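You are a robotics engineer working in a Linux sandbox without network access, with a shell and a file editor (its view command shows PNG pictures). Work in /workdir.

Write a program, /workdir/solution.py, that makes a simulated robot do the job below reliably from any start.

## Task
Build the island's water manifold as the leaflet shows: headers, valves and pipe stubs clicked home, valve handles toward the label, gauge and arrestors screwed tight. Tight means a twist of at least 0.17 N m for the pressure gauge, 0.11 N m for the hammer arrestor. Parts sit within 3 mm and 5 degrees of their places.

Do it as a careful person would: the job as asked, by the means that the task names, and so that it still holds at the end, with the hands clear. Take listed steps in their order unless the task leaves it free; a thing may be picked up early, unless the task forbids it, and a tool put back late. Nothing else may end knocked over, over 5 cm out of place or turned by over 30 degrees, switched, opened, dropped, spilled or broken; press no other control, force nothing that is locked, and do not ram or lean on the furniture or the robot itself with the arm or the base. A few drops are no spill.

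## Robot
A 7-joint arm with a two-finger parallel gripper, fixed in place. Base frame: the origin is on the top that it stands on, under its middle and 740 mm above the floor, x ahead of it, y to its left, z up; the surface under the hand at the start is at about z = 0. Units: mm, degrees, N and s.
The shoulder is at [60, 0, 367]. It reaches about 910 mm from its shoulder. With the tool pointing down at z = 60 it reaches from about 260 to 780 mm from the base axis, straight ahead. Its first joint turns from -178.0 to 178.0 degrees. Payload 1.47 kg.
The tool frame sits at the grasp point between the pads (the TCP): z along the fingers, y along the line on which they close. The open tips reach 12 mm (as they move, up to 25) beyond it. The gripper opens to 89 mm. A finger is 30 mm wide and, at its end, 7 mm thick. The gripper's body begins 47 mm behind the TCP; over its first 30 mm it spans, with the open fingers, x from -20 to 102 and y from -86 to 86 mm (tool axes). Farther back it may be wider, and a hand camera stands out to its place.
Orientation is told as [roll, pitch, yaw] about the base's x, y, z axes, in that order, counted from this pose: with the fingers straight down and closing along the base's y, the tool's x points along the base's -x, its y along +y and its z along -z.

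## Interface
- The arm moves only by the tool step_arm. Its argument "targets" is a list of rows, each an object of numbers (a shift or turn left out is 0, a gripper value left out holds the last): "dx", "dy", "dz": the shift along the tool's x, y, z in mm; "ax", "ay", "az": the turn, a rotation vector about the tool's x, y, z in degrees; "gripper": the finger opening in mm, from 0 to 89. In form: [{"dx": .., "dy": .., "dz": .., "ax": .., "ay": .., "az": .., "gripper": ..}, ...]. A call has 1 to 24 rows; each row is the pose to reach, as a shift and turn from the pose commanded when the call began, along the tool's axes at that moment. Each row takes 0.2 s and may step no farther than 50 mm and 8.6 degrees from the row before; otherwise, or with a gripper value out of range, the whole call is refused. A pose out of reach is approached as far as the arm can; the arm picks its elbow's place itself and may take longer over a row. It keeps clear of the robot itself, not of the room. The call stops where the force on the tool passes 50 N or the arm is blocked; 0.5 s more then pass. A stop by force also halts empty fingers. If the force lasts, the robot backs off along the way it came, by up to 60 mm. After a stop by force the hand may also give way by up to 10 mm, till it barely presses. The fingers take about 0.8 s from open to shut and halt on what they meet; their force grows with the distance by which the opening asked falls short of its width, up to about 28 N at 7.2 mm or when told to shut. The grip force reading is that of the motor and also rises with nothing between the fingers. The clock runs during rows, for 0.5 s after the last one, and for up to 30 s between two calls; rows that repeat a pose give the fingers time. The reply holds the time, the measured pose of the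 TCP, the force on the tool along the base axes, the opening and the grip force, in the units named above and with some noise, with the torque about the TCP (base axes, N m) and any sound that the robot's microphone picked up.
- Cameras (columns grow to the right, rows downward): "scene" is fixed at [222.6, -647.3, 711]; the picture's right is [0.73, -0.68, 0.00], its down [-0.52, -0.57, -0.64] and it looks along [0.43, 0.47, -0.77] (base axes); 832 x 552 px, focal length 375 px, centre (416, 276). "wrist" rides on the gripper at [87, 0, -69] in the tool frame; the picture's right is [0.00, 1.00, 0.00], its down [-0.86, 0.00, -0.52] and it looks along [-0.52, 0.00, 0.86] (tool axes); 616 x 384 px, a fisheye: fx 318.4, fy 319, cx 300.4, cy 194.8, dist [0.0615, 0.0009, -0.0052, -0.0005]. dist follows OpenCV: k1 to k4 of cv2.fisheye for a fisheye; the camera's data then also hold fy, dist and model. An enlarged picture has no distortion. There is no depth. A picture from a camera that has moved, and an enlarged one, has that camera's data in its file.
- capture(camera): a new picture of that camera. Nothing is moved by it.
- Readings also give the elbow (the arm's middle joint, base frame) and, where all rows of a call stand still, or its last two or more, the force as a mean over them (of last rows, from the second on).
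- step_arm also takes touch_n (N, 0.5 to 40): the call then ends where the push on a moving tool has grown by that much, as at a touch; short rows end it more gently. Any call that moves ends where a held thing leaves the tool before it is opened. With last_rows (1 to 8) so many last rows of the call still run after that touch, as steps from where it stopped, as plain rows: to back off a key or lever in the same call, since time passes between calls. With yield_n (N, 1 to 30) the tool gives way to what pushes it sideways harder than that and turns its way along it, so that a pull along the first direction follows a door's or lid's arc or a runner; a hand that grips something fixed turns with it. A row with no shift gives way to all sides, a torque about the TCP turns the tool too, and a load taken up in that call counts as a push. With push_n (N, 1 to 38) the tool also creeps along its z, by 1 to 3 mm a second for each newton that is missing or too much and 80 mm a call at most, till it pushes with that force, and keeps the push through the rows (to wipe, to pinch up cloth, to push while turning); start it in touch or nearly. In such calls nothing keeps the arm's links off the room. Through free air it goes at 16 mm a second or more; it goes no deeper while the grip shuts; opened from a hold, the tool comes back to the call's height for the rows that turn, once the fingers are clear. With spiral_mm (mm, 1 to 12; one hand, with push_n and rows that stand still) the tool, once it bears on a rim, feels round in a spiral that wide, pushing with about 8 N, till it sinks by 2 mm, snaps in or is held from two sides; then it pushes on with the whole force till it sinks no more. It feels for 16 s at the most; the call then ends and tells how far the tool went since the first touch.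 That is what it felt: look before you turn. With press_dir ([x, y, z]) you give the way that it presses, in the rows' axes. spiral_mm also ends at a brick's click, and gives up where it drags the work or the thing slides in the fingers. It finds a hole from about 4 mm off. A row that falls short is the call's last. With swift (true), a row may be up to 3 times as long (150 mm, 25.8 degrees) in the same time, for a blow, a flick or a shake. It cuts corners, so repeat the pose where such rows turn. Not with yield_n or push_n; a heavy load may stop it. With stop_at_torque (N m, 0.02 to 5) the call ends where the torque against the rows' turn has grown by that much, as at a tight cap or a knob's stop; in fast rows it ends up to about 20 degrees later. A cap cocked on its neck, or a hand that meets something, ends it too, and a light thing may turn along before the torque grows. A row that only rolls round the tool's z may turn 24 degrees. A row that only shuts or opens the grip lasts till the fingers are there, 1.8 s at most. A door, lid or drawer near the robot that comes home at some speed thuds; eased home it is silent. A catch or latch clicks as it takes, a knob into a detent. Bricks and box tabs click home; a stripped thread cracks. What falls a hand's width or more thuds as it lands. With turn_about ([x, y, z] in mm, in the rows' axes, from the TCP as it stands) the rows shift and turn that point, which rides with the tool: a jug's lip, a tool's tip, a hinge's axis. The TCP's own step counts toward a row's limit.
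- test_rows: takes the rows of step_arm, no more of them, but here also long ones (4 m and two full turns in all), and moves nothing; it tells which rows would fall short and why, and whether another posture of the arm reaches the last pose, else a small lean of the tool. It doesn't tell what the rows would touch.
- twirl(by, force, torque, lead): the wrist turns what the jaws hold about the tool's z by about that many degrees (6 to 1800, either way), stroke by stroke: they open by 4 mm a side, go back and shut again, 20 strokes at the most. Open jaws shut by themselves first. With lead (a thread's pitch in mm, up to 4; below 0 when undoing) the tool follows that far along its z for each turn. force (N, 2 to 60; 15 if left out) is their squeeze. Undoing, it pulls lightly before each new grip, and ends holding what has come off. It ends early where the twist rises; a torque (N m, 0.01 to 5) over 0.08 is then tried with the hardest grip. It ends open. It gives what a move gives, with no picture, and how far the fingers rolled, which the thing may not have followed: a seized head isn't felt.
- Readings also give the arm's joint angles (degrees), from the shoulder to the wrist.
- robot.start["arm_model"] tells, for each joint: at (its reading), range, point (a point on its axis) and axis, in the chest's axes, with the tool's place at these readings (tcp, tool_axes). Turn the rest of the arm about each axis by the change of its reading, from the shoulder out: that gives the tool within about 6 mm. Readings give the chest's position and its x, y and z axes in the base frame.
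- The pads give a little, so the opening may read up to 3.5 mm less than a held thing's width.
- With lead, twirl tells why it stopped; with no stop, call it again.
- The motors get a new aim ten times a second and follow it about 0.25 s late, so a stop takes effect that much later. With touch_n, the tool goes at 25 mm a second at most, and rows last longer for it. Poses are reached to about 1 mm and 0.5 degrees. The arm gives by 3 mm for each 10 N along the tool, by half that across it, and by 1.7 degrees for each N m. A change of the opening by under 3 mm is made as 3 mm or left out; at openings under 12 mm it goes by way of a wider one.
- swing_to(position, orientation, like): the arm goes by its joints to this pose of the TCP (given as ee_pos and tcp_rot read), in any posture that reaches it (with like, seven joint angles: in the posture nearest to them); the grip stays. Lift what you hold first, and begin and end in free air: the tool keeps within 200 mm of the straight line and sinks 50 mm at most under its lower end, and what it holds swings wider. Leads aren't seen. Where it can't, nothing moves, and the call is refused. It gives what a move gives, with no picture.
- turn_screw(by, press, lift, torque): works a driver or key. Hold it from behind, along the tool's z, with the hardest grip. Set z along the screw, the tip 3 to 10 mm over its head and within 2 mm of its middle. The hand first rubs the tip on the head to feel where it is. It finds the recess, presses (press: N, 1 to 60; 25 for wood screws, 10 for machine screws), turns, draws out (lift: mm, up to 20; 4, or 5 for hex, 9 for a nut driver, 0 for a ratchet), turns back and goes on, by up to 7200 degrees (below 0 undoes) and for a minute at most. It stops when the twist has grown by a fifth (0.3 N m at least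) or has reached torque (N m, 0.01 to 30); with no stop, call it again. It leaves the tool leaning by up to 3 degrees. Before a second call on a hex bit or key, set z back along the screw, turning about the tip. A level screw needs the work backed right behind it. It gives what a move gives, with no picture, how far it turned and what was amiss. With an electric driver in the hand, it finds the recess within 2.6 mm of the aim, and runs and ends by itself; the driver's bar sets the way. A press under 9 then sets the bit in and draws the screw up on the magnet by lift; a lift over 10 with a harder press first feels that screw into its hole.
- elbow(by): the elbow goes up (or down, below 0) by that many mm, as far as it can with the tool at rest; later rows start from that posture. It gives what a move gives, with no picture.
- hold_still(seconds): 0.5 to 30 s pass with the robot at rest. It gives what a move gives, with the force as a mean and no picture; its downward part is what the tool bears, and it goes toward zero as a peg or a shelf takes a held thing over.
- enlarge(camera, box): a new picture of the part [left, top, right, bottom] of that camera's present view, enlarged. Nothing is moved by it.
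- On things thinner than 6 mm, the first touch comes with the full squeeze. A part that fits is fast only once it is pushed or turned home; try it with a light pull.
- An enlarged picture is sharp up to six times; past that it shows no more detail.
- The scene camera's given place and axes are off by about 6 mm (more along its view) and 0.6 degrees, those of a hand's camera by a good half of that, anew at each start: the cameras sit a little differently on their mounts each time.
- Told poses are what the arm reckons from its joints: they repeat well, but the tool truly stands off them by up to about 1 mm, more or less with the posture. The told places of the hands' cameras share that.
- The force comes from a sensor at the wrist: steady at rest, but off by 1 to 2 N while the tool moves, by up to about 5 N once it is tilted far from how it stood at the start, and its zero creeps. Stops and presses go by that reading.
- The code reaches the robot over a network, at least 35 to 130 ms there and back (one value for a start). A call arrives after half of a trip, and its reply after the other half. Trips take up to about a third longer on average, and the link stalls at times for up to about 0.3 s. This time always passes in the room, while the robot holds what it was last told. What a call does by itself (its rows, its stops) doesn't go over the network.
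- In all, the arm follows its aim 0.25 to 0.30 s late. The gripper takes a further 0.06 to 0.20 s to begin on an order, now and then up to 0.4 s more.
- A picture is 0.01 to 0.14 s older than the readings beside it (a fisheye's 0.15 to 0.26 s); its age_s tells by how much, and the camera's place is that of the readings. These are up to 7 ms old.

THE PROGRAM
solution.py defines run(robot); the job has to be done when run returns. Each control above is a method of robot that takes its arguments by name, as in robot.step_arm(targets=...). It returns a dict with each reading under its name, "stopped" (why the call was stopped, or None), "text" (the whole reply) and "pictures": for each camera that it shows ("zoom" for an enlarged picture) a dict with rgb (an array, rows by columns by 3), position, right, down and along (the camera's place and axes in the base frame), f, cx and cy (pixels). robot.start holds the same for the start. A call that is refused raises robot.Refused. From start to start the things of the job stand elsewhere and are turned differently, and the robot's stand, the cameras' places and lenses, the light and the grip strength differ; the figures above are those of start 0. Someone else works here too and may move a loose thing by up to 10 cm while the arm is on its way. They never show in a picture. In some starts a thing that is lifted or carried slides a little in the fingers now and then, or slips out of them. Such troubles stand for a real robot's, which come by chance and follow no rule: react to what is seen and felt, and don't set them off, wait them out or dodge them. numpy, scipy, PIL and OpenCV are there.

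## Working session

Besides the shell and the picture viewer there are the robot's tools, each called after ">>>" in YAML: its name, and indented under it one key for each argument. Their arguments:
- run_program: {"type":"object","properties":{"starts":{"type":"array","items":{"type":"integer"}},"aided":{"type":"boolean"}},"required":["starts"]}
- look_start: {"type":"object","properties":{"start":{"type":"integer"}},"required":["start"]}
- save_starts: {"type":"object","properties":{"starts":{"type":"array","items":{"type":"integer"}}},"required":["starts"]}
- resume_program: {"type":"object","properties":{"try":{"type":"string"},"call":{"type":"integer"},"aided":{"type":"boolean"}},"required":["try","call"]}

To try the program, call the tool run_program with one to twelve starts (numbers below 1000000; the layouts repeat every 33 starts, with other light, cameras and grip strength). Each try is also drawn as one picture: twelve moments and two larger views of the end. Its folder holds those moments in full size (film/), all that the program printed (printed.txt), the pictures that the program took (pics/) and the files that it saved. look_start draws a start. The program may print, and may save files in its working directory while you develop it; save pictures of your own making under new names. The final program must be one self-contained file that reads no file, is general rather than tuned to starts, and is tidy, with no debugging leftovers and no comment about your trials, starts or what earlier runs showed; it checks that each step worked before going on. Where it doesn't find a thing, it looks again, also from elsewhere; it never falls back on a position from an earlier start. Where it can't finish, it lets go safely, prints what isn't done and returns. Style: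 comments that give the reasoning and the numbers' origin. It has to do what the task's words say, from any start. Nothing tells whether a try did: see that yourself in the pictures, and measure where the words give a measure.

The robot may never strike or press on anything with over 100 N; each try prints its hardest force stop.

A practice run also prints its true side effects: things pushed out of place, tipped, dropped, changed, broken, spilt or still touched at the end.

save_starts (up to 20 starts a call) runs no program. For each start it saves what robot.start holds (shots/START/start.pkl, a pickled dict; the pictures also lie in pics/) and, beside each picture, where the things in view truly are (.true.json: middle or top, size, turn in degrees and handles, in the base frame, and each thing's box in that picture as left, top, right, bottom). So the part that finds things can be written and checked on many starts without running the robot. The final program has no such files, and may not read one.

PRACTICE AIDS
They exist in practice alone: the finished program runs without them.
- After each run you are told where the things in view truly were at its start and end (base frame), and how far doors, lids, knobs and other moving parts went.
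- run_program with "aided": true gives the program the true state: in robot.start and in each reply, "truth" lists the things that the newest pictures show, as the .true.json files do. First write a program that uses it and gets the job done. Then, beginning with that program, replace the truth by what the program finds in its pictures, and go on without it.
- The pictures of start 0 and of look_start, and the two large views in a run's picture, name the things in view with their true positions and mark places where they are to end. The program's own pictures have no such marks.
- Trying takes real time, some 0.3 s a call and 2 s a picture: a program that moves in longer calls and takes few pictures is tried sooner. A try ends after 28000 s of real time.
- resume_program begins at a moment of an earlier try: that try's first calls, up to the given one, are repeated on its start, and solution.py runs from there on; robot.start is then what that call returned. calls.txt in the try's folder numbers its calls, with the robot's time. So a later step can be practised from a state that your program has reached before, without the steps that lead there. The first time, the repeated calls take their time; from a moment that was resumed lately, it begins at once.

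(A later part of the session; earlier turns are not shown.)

View /tmp/m111.png

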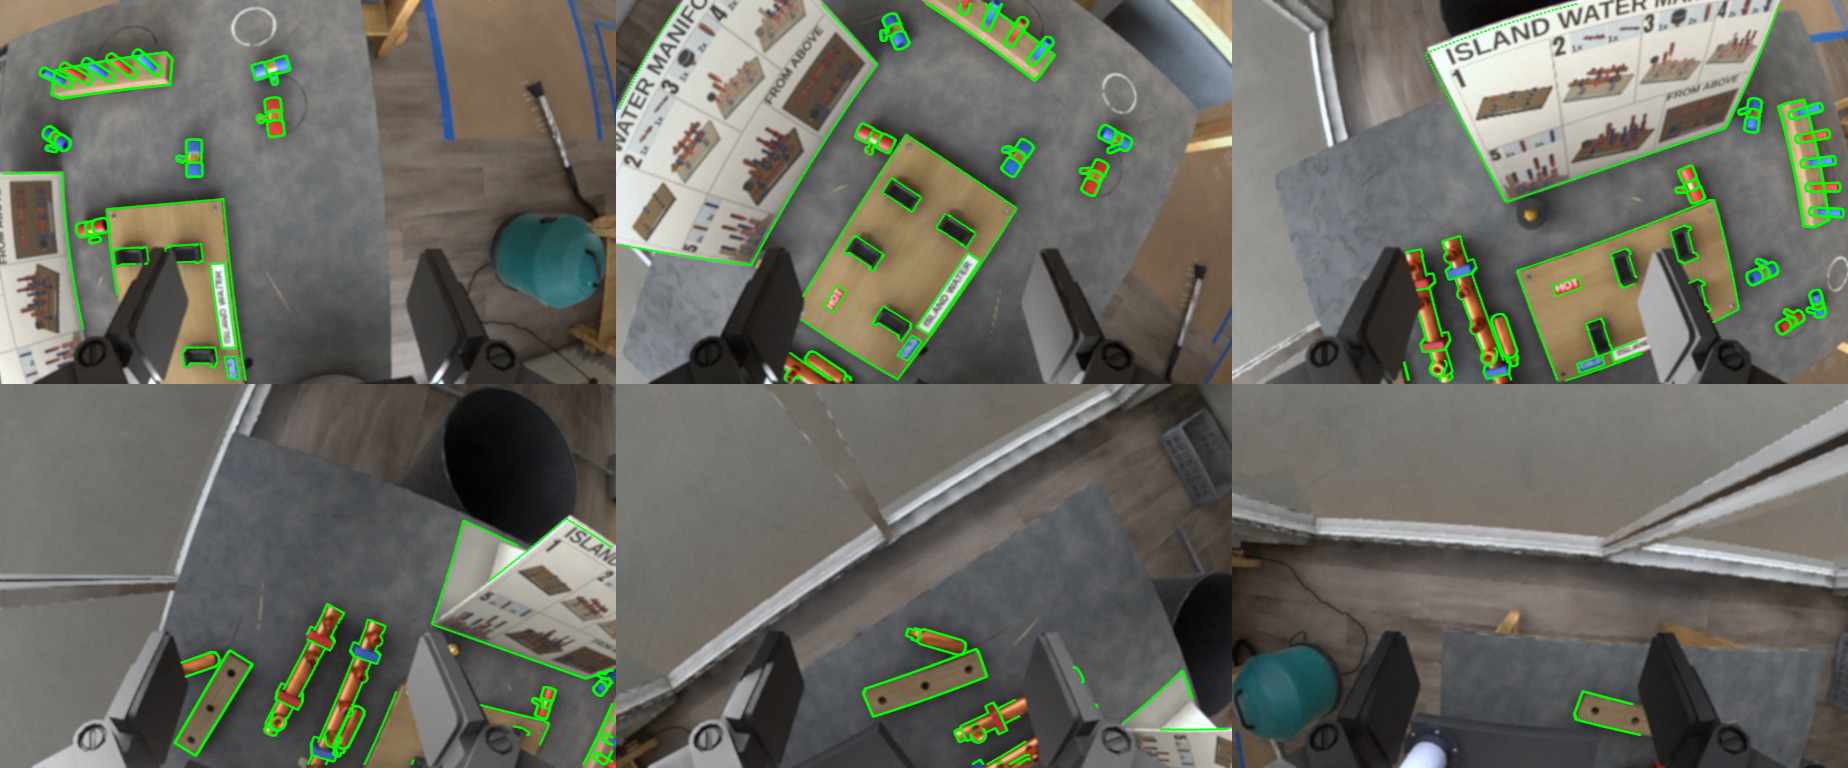

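```bash
cd /workdir; wc -l src/* dev/*; cat src/05_debug.py src/10_geometry.py src/20_models.py
```

```text
    6 src/05_debug.py
  140 src/10_geometry.py
  166 src/20_models.py
  287 src/30_vision.py
  226 src/35_search.py
   90 src/40_kinematics.py
   26 dev/base0.py
   43 dev/cal0.py
  114 dev/core0.py
   18 dev/det.py
    2 dev/exp.sh
    1 dev/fix0.npy
    1 dev/fix0b.npy
   17 dev/kin0.py
   78 dev/lib.py
   14 dev/mont.py
    2 dev/py
   59 dev/rig.py
   42 dev/vis0.py
 1332 total
import numpy as np  #DBG
_LOG = []  #DBG
np.set_printoptions(precision=1, suppress=True, linewidth=200)  #DBG
def note(*a):  #DBG
    if not _LOG: _LOG.append(open("log.txt", "w"))  #DBG
    print(*[str(x) for x in a], file=_LOG[0], flush=True)  #DBG
import functools
import itertools

import cv2
import numpy as np
from scipy.ndimage import distance_transform_edt, map_coordinates
from scipy.spatial import ConvexHull
from scipy.spatial.transform import Rotation

# ---------------------------------------------------------------------------------------------
# Poses (4 x 4 matrices; mm and degrees)
# ---------------------------------------------------------------------------------------------

X, Y, Z = np.eye(3)


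def unit(v):
    v = np.asarray(v, float)
    return v / (np.linalg.norm(v, axis=-1, keepdims=True) + 1e-12)


def heading(degrees):
    """The level unit vector at this azimuth."""
    return np.array([np.cos(np.radians(degrees)), np.sin(np.radians(degrees)), 0.0])


def azimuth(v):
    return np.degrees(np.arctan2(v[1], v[0]))


def angle_between(a, b):
    return np.degrees(np.arccos(np.clip(unit(a) @ unit(b), -1, 1)))


def pose(position=(0, 0, 0), rotation=np.eye(3)):
    T = np.eye(4)
    T[:3, :3], T[:3, 3] = rotation, position
    return T


def turn(axis, degrees, about=(0, 0, 0)):
    """The turn about a line through a point."""
    R = Rotation.from_rotvec(np.asarray(axis, float) * np.radians(degrees)).as_matrix()
    return pose(about - R @ about, R)


def frame(position, z, x):
    """The pose with this z axis, and its x axis as near to x as can be."""
    z = unit(z)
    x = unit(np.asarray(x, float) - z * (z @ x))
    return pose(position, np.column_stack([x, np.cross(z, x), z]))


def inverse(T):
    return pose(-T[:3, :3].T @ T[:3, 3], T[:3, :3].T)


def carry(T, points):
    return np.asarray(points, float) @ T[:3, :3].T + T[:3, 3]


def shifted(T, by):
    return pose(by) @ T


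def rotation_vector(T):
    return Rotation.from_matrix(T[:3, :3]).as_rotvec(degrees=True)


def blend(A, B, share):
    """The pose that lies this share of the straight way from A to B."""
    step = inverse(A) @ B
    part = Rotation.from_rotvec(rotation_vector(step) * share, degrees=True).as_matrix()
    return A @ pose(step[:3, 3] * share, part)


def ramp(value, zero, one):
    """Rises from 0 to 1 as value goes from zero to one."""
    return np.clip((value - zero) / (one - zero), 0, 1)


class Solid:
    """A convex piece of a thing, in one colour."""

    def __init__(self, colour, corners):
        self.colour = colour
        self.corners = np.asarray(corners, float)
        self.planes = np.unique(ConvexHull(self.corners).equations.round(4), axis=0)
        self.middle = (self.corners.min(0) + self.corners.max(0)) / 2
        self.radius = np.linalg.norm(self.corners - self.middle, axis=1).max()

    def outside(self, points):
        """How far each point lies outside the piece (a little too low off its edges)."""
        return (points @ self.planes[:, :3].T + self.planes[:, 3]).max(1)

    def surface(self, spacing):
        """Points all over the piece, about this far apart."""
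        axes = [np.linspace(low, high, int((high - low) / spacing) + 2)
                for low, high in zip(self.corners.min(0), self.corners.max(0))]
        points = np.stack(np.meshgrid(*axes), -1).reshape(-1, 3)
        points = points[np.abs(self.outside(points)) < spacing / 2]
        for _ in range(2):
            gaps = points @ self.planes[:, :3].T + self.planes[:, 3]
            points = points - gaps.max(1)[:, None] * self.planes[gaps.argmax(1), :3]
        return points

    def distance(self, origins, directions):
        """How far each ray goes till it enters the piece; inf where it misses."""
        origins, directions = np.broadcast_arrays(origins, directions)
        found = np.full(len(origins), np.inf)
        near = np.linalg.norm(np.cross(self.middle - origins, directions), axis=1) < self.radius
        slope = directions[near] @ self.planes[:, :3].T
        slope[np.abs(slope) < 1e-9] = 1e-9
        reach = -(origins[near] @ self.planes[:, :3].T + self.planes[:, 3]) / slope
        enter = np.where(slope < 0, reach, -np.inf).max(1)
        leave = np.where(slope > 0, reach, np.inf).min(1)
        found[near] = np.where((enter < leave) & (enter > 0), enter, np.inf)
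        return found


def lathe(colour, profile, origin=(0, 0, 0), axis=Z, sides=24):
    """A turned piece from (height, radius) pairs."""
    a = np.arange(sides) * 2 * np.pi / sides
    rings = [np.column_stack([r * np.cos(a), r * np.sin(a), np.full(sides, h)]) for h, r in profile]
    return Solid(colour, carry(frame(origin, axis, np.roll(axis, 1)), np.vstack(rings)))


def box(colour, xs, ys, zs):
    return Solid(colour, list(itertools.product(xs, ys, zs)))


def first_hit(bodies, origins, directions):
    """For each ray: the distance to the nearest piece of (solids, pose) pairs, and its number, or -1."""
    distances = [np.full(len(np.broadcast_arrays(origins, directions)[0]), np.inf)]
    for solids, T in bodies:
        own_origins, own_directions = carry(inverse(T), origins), directions @ T[:3, :3]
        distances += [solid.distance(own_origins, own_directions) for solid in solids]
    distances = np.array(distances)
    return distances.min(0), distances.argmin(0) - 1


# ---------------------------------------------------------------------------------------------
# The shapes of the things, measured from close pictures (mm)
# ---------------------------------------------------------------------------------------------

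# Board frame: origin in the middle of its top, x along the headers toward their caps, y away from
# the ISLAND WATER label. The leaflet has the cold (blue) header next to that label, both brass
# inlets at the COLD and HOT tags, and the gauge on the cold header's outer port.
BOARD_TOP = 18
ROW = {"blue": -40.4, "red": 60.1}
CLIPS = {"blue": (-88, 96), "red": (-14, 96)}
PORTS = {"blue": (-123, -53), "red": (-52.6,)}
SPIGOTS = {"blue": (4.8, 64.8, 124.8), "red": (64.8, 124.8)}
HEADER_MIDDLE = {"blue": -6, "red": 31}
HEADER_LENGTH = {"blue": 308, "red": 236}
CLIP_FLOOR = 3
TUBE_HEIGHT = 21  # of a header's axis over the foot of its collars
PORT_TOP, SPIGOT_TOP = 30, 41  # over that axis


def board_shape():
    solids = [box("wood", (-180, 180), (-108, 108), (-BOARD_TOP, 0)),
              box("white", (-75.3, 75.5), (-104, -79.8), (0, 0.3)),
              box("blue", (-138.3, -93), (-101.9, -81.9), (0, 0.3)),
              box("red", (-134, -89), (50.1, 70.1), (0, 0.3))]
    wall = ((27, 0), (27, 24), (23.5, 24), (20.5, 18), (20.5, 0))
    for colour, y in ROW.items():
        for x in CLIPS[colour]:
            ends = (x - 13.4, x + 13.4)
            solids.append(box("black", ends, (y - 27, y + 27), (0, 9.5)))
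            solids += [Solid("black", [(end, y + side * b, h) for end in ends for b, h in wall])
                       for side in (-1, 1)]
    return solids


def header_shape(colour):
    """Origin on the tube's axis at half its length; x toward the cap, z along the spigots."""
    half, middle = HEADER_LENGTH[colour] / 2, HEADER_MIDDLE[colour]
    solids = [lathe("copper", [(12.6 - half, 14.2), (half - 10, 14.2)], axis=X),
              lathe("copper", [(half - 10, 15.2), (half, 15.2)], axis=X),
              lathe("brass", [(-half, 11), (12.6 - half, 11)], axis=X)]
    solids += [box(colour, (x - middle - 7.7, x - middle + 7.7), (-19.8, 19.8), (-TUBE_HEIGHT, 18.5))
               for x in CLIPS[colour]]
    solids += [lathe("brass", [(8, 11.8), (PORT_TOP, 11.8)], (x - middle, 0, 0)) for x in PORTS[colour]]
    for x in SPIGOTS[colour]:
        foot = (x - middle, 0, 0)
        solids += [lathe("copper", [(8, 11), (19, 11), (22, 8)], foot),
                   lathe("copper", [(22, 7.9), (SPIGOT_TOP - 1.5, 7.9), (SPIGOT_TOP, 7)], foot)]
    return solids


def valve_shape(colour):
    """Origin in the middle; z along the bore, x toward the handle. Its two ends are alike."""
    cuff = np.array([(8.3, 12), (9.8, 13.15), (28.8, 13.15), (30, 12.2)])
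    return [lathe(colour, cuff), lathe(colour, cuff * [-1, 1]),
            lathe("brass", [(-8.3, 11.4), (0, 12.3), (8.3, 11.4)]),
            lathe("brass", [(9, 3.9), (18.5, 3.9)], axis=X, sides=8),
            lathe(colour, [(-14, 2.6), (-12, 4.8), (12, 4.8), (14, 2.6)], (23, 0, 0), Y, sides=8)]


def stub_shape(colour):
    """Origin in the middle; z along the pipe."""
    return [lathe(colour, [(-40, 8), (40, 8)])]


def arrestor_shape():
    """Origin in the middle; the thread is at the lower end of z."""
    return [lathe("copper", [(-29, 9), (-24, 12.5), (41, 12.5), (47, 10), (49, 6)]),
            lathe("brass", [(-38, 9.6), (-29, 9.6)]),
            lathe("brass", [(-49, 5), (-47.5, 6.4), (-38, 6.4)])]


def gauge_shape():
    """Origin in the middle; the thread is at the lower end of z, the dial at the upper."""
    return [lathe("black", [(2, 25), (19.5, 25)]),
            lathe("plain", [(19.5, 25.4), (25, 25.4)]),
            lathe("white", [(25, 25.4), (25.5, 25.4)]),
            lathe("brass", [(-14.5, 9), (2, 9)]),
            lathe("brass", [(-25.5, 5), (-24, 6.4), (-14.5, 6.4)])]


def leaflet_shape():
    """Origin under the middle of the sheet's lower edge; y toward the struts behind it."""
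    return [Solid("white", [(x, y + d, z) for x in (-210, 210) for y, z in ((0, 0), (146, 265))
                            for d in (0, 3)]),
            box("white", (-210, 210), (0, 193), (0, 2)),
            Solid("plain", [(x, y, z) for x in (-130, 130) for y, z in ((6, 2), (120, 205), (190, 2))])]


class Kind:
    """A kind of thing: its shape, how many there are, and the ways in which it can rest.

    A rest is its pose on a surface at z = 0, up to a shift on that surface and a turn about z.
    """

    def __init__(self, name, colour, count, solids, tips, rare_tips=(), foot=0):
        self.name, self.colour, self.count, self.solids = name, colour, count, solids
        self.corners = np.vstack([solid.corners for solid in solids])
        self.radius = np.linalg.norm(np.ptp(self.corners, axis=0)) / 2
        self.spacing = np.clip(self.radius / 40, 3, 6)
        self.round = name in ("gauge", "arrestor", "stub")  # turning it about its z changes nothing
        self.rests = [self.resting(tip, foot) for tip in tips] + [self.resting(tip) for tip in rare_tips]
        self.usual = len(tips)

    def __str__(self):
        return f"{self.colour} {self.name}".strip()

    def resting(self, tip, foot=0):
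        return shifted(tip, Z * (foot - carry(tip, self.corners)[:, 2].min()))

    def points(self):
        return np.vstack([solid.surface(self.spacing) for solid in self.solids])


UPRIGHT, LYING = np.eye(4), turn(X, 90)
BOARD = Kind("board", "", 1, board_shape(), [UPRIGHT])
LEAFLET = Kind("leaflet", "", 1, leaflet_shape(), [UPRIGHT])
PIPE_HOLDER = Kind("pipe holder", "", 1, [box("wood", (-125, 125), (-25, 25), (0, 30))], [UPRIGHT])
GAUGE_HOLDER = Kind("gauge holder", "", 1, [box("wood", (-100, 100), (-22, 22), (0, 24))], [UPRIGHT])
# The gauge stands on its stem, lies on its dial, leans on stem and rim, or stands on its rim.
GAUGE = Kind("gauge", "", 1, gauge_shape(), [UPRIGHT, turn(X, 180)], [turn(X, 54.5), LYING])
ARRESTOR = Kind("arrestor", "", 2, arrestor_shape(), [LYING, UPRIGHT])
HEADERS, VALVES, STUBS = {}, {}, {}
for _colour, _places in SPIGOTS.items():
    HEADERS[_colour] = Kind("header", _colour, 1, header_shape(_colour), [UPRIGHT, LYING, turn(X, -90)])
    # A valve rolls till the end of its handle's bar meets the bench, 3 degrees short of level.
    VALVES[_colour] = Kind("valve", _colour, len(_places), valve_shape(_colour),
                           [turn(Y, -3) @ LYING, UPRIGHT])
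    # The floor of the holder's holes is 8 mm over the bench.
    STUBS[_colour] = Kind("stub", _colour, len(_places), stub_shape(_colour), [UPRIGHT], [LYING], foot=8)
# Large things come first, since they hide, or look in part like, the small ones.
KINDS = [BOARD, LEAFLET, *HEADERS.values(), PIPE_HOLDER, GAUGE_HOLDER, *VALVES.values(),
         *STUBS.values(), ARRESTOR, GAUGE]


def fingertip(width):
    """How far the tips reach past the TCP: they ride on 55 mm links, 12 mm out when fully open."""
    return np.sqrt(55 ** 2 - (width / 2 - 9) ** 2) - 30


@functools.cache
def finger_shapes(width):
    """Both fingers and their links in the tool frame, at this opening."""
    inner, tip = width / 2, fingertip(width)
    swing = np.arcsin((inner - 9) / 55) + np.radians(25.5)
    knuckle = (35 + 57 * np.sin(swing), -91 + 57 * np.cos(swing))
    profiles = [[(inner, tip), (inner + 7, tip), (inner + 7, tip - 8), (inner, tip - 8)],
                [(inner, tip - 8), (inner + 11, tip - 8), (inner + 14, tip - 40), (inner, tip - 40)],
                [(inner + 2, tip - 40), (inner + 17, tip - 37), (inner + 33, tip - 56), knuckle,
                 (knuckle[0], knuckle[1] - 12), (42, -98), (12, -76)]]
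    return [Solid("plain", [(x, side * y, z) for x in (-15, 15) for y, z in profile])
            for profile in profiles for side in (-1, 1)]


# The gripper's body, its flange with the cable's plug, the box on its back, the camera on its arm.
HAND_BODY = [Solid("plain", [(sx * x, sy * y, z) for sx in (-1, 1) for sy in (-1, 1)
                             for x, y, z in ((22, 40, -47), (30, 51, -80), (37, 51, -150))]),
             box("plain", (-42, 42), (-58, 42), (-190, -150)),
             box("plain", (-56, -30), (-30, 30), (-122, -78)),
             Solid("plain", [(x, y, z) for y in (-24, 24) for x, z in (
                 (66, -78), (103, -55), (119, -82), (82, -106), (30, -160), (30, -135))])]
# The robot's own stand: plate, post under it, column and the pole at its back.
STAND = [box("plain", (-130, 150), (-128, 218), (72, 101)), lathe("plain", [(0, 92), (72, 92)]),
         lathe("plain", [(101, 66), (440, 66)], (60, 0, 0)),
         lathe("plain", [(101, 36), (900, 36)], (-100, 170, 0))]
```

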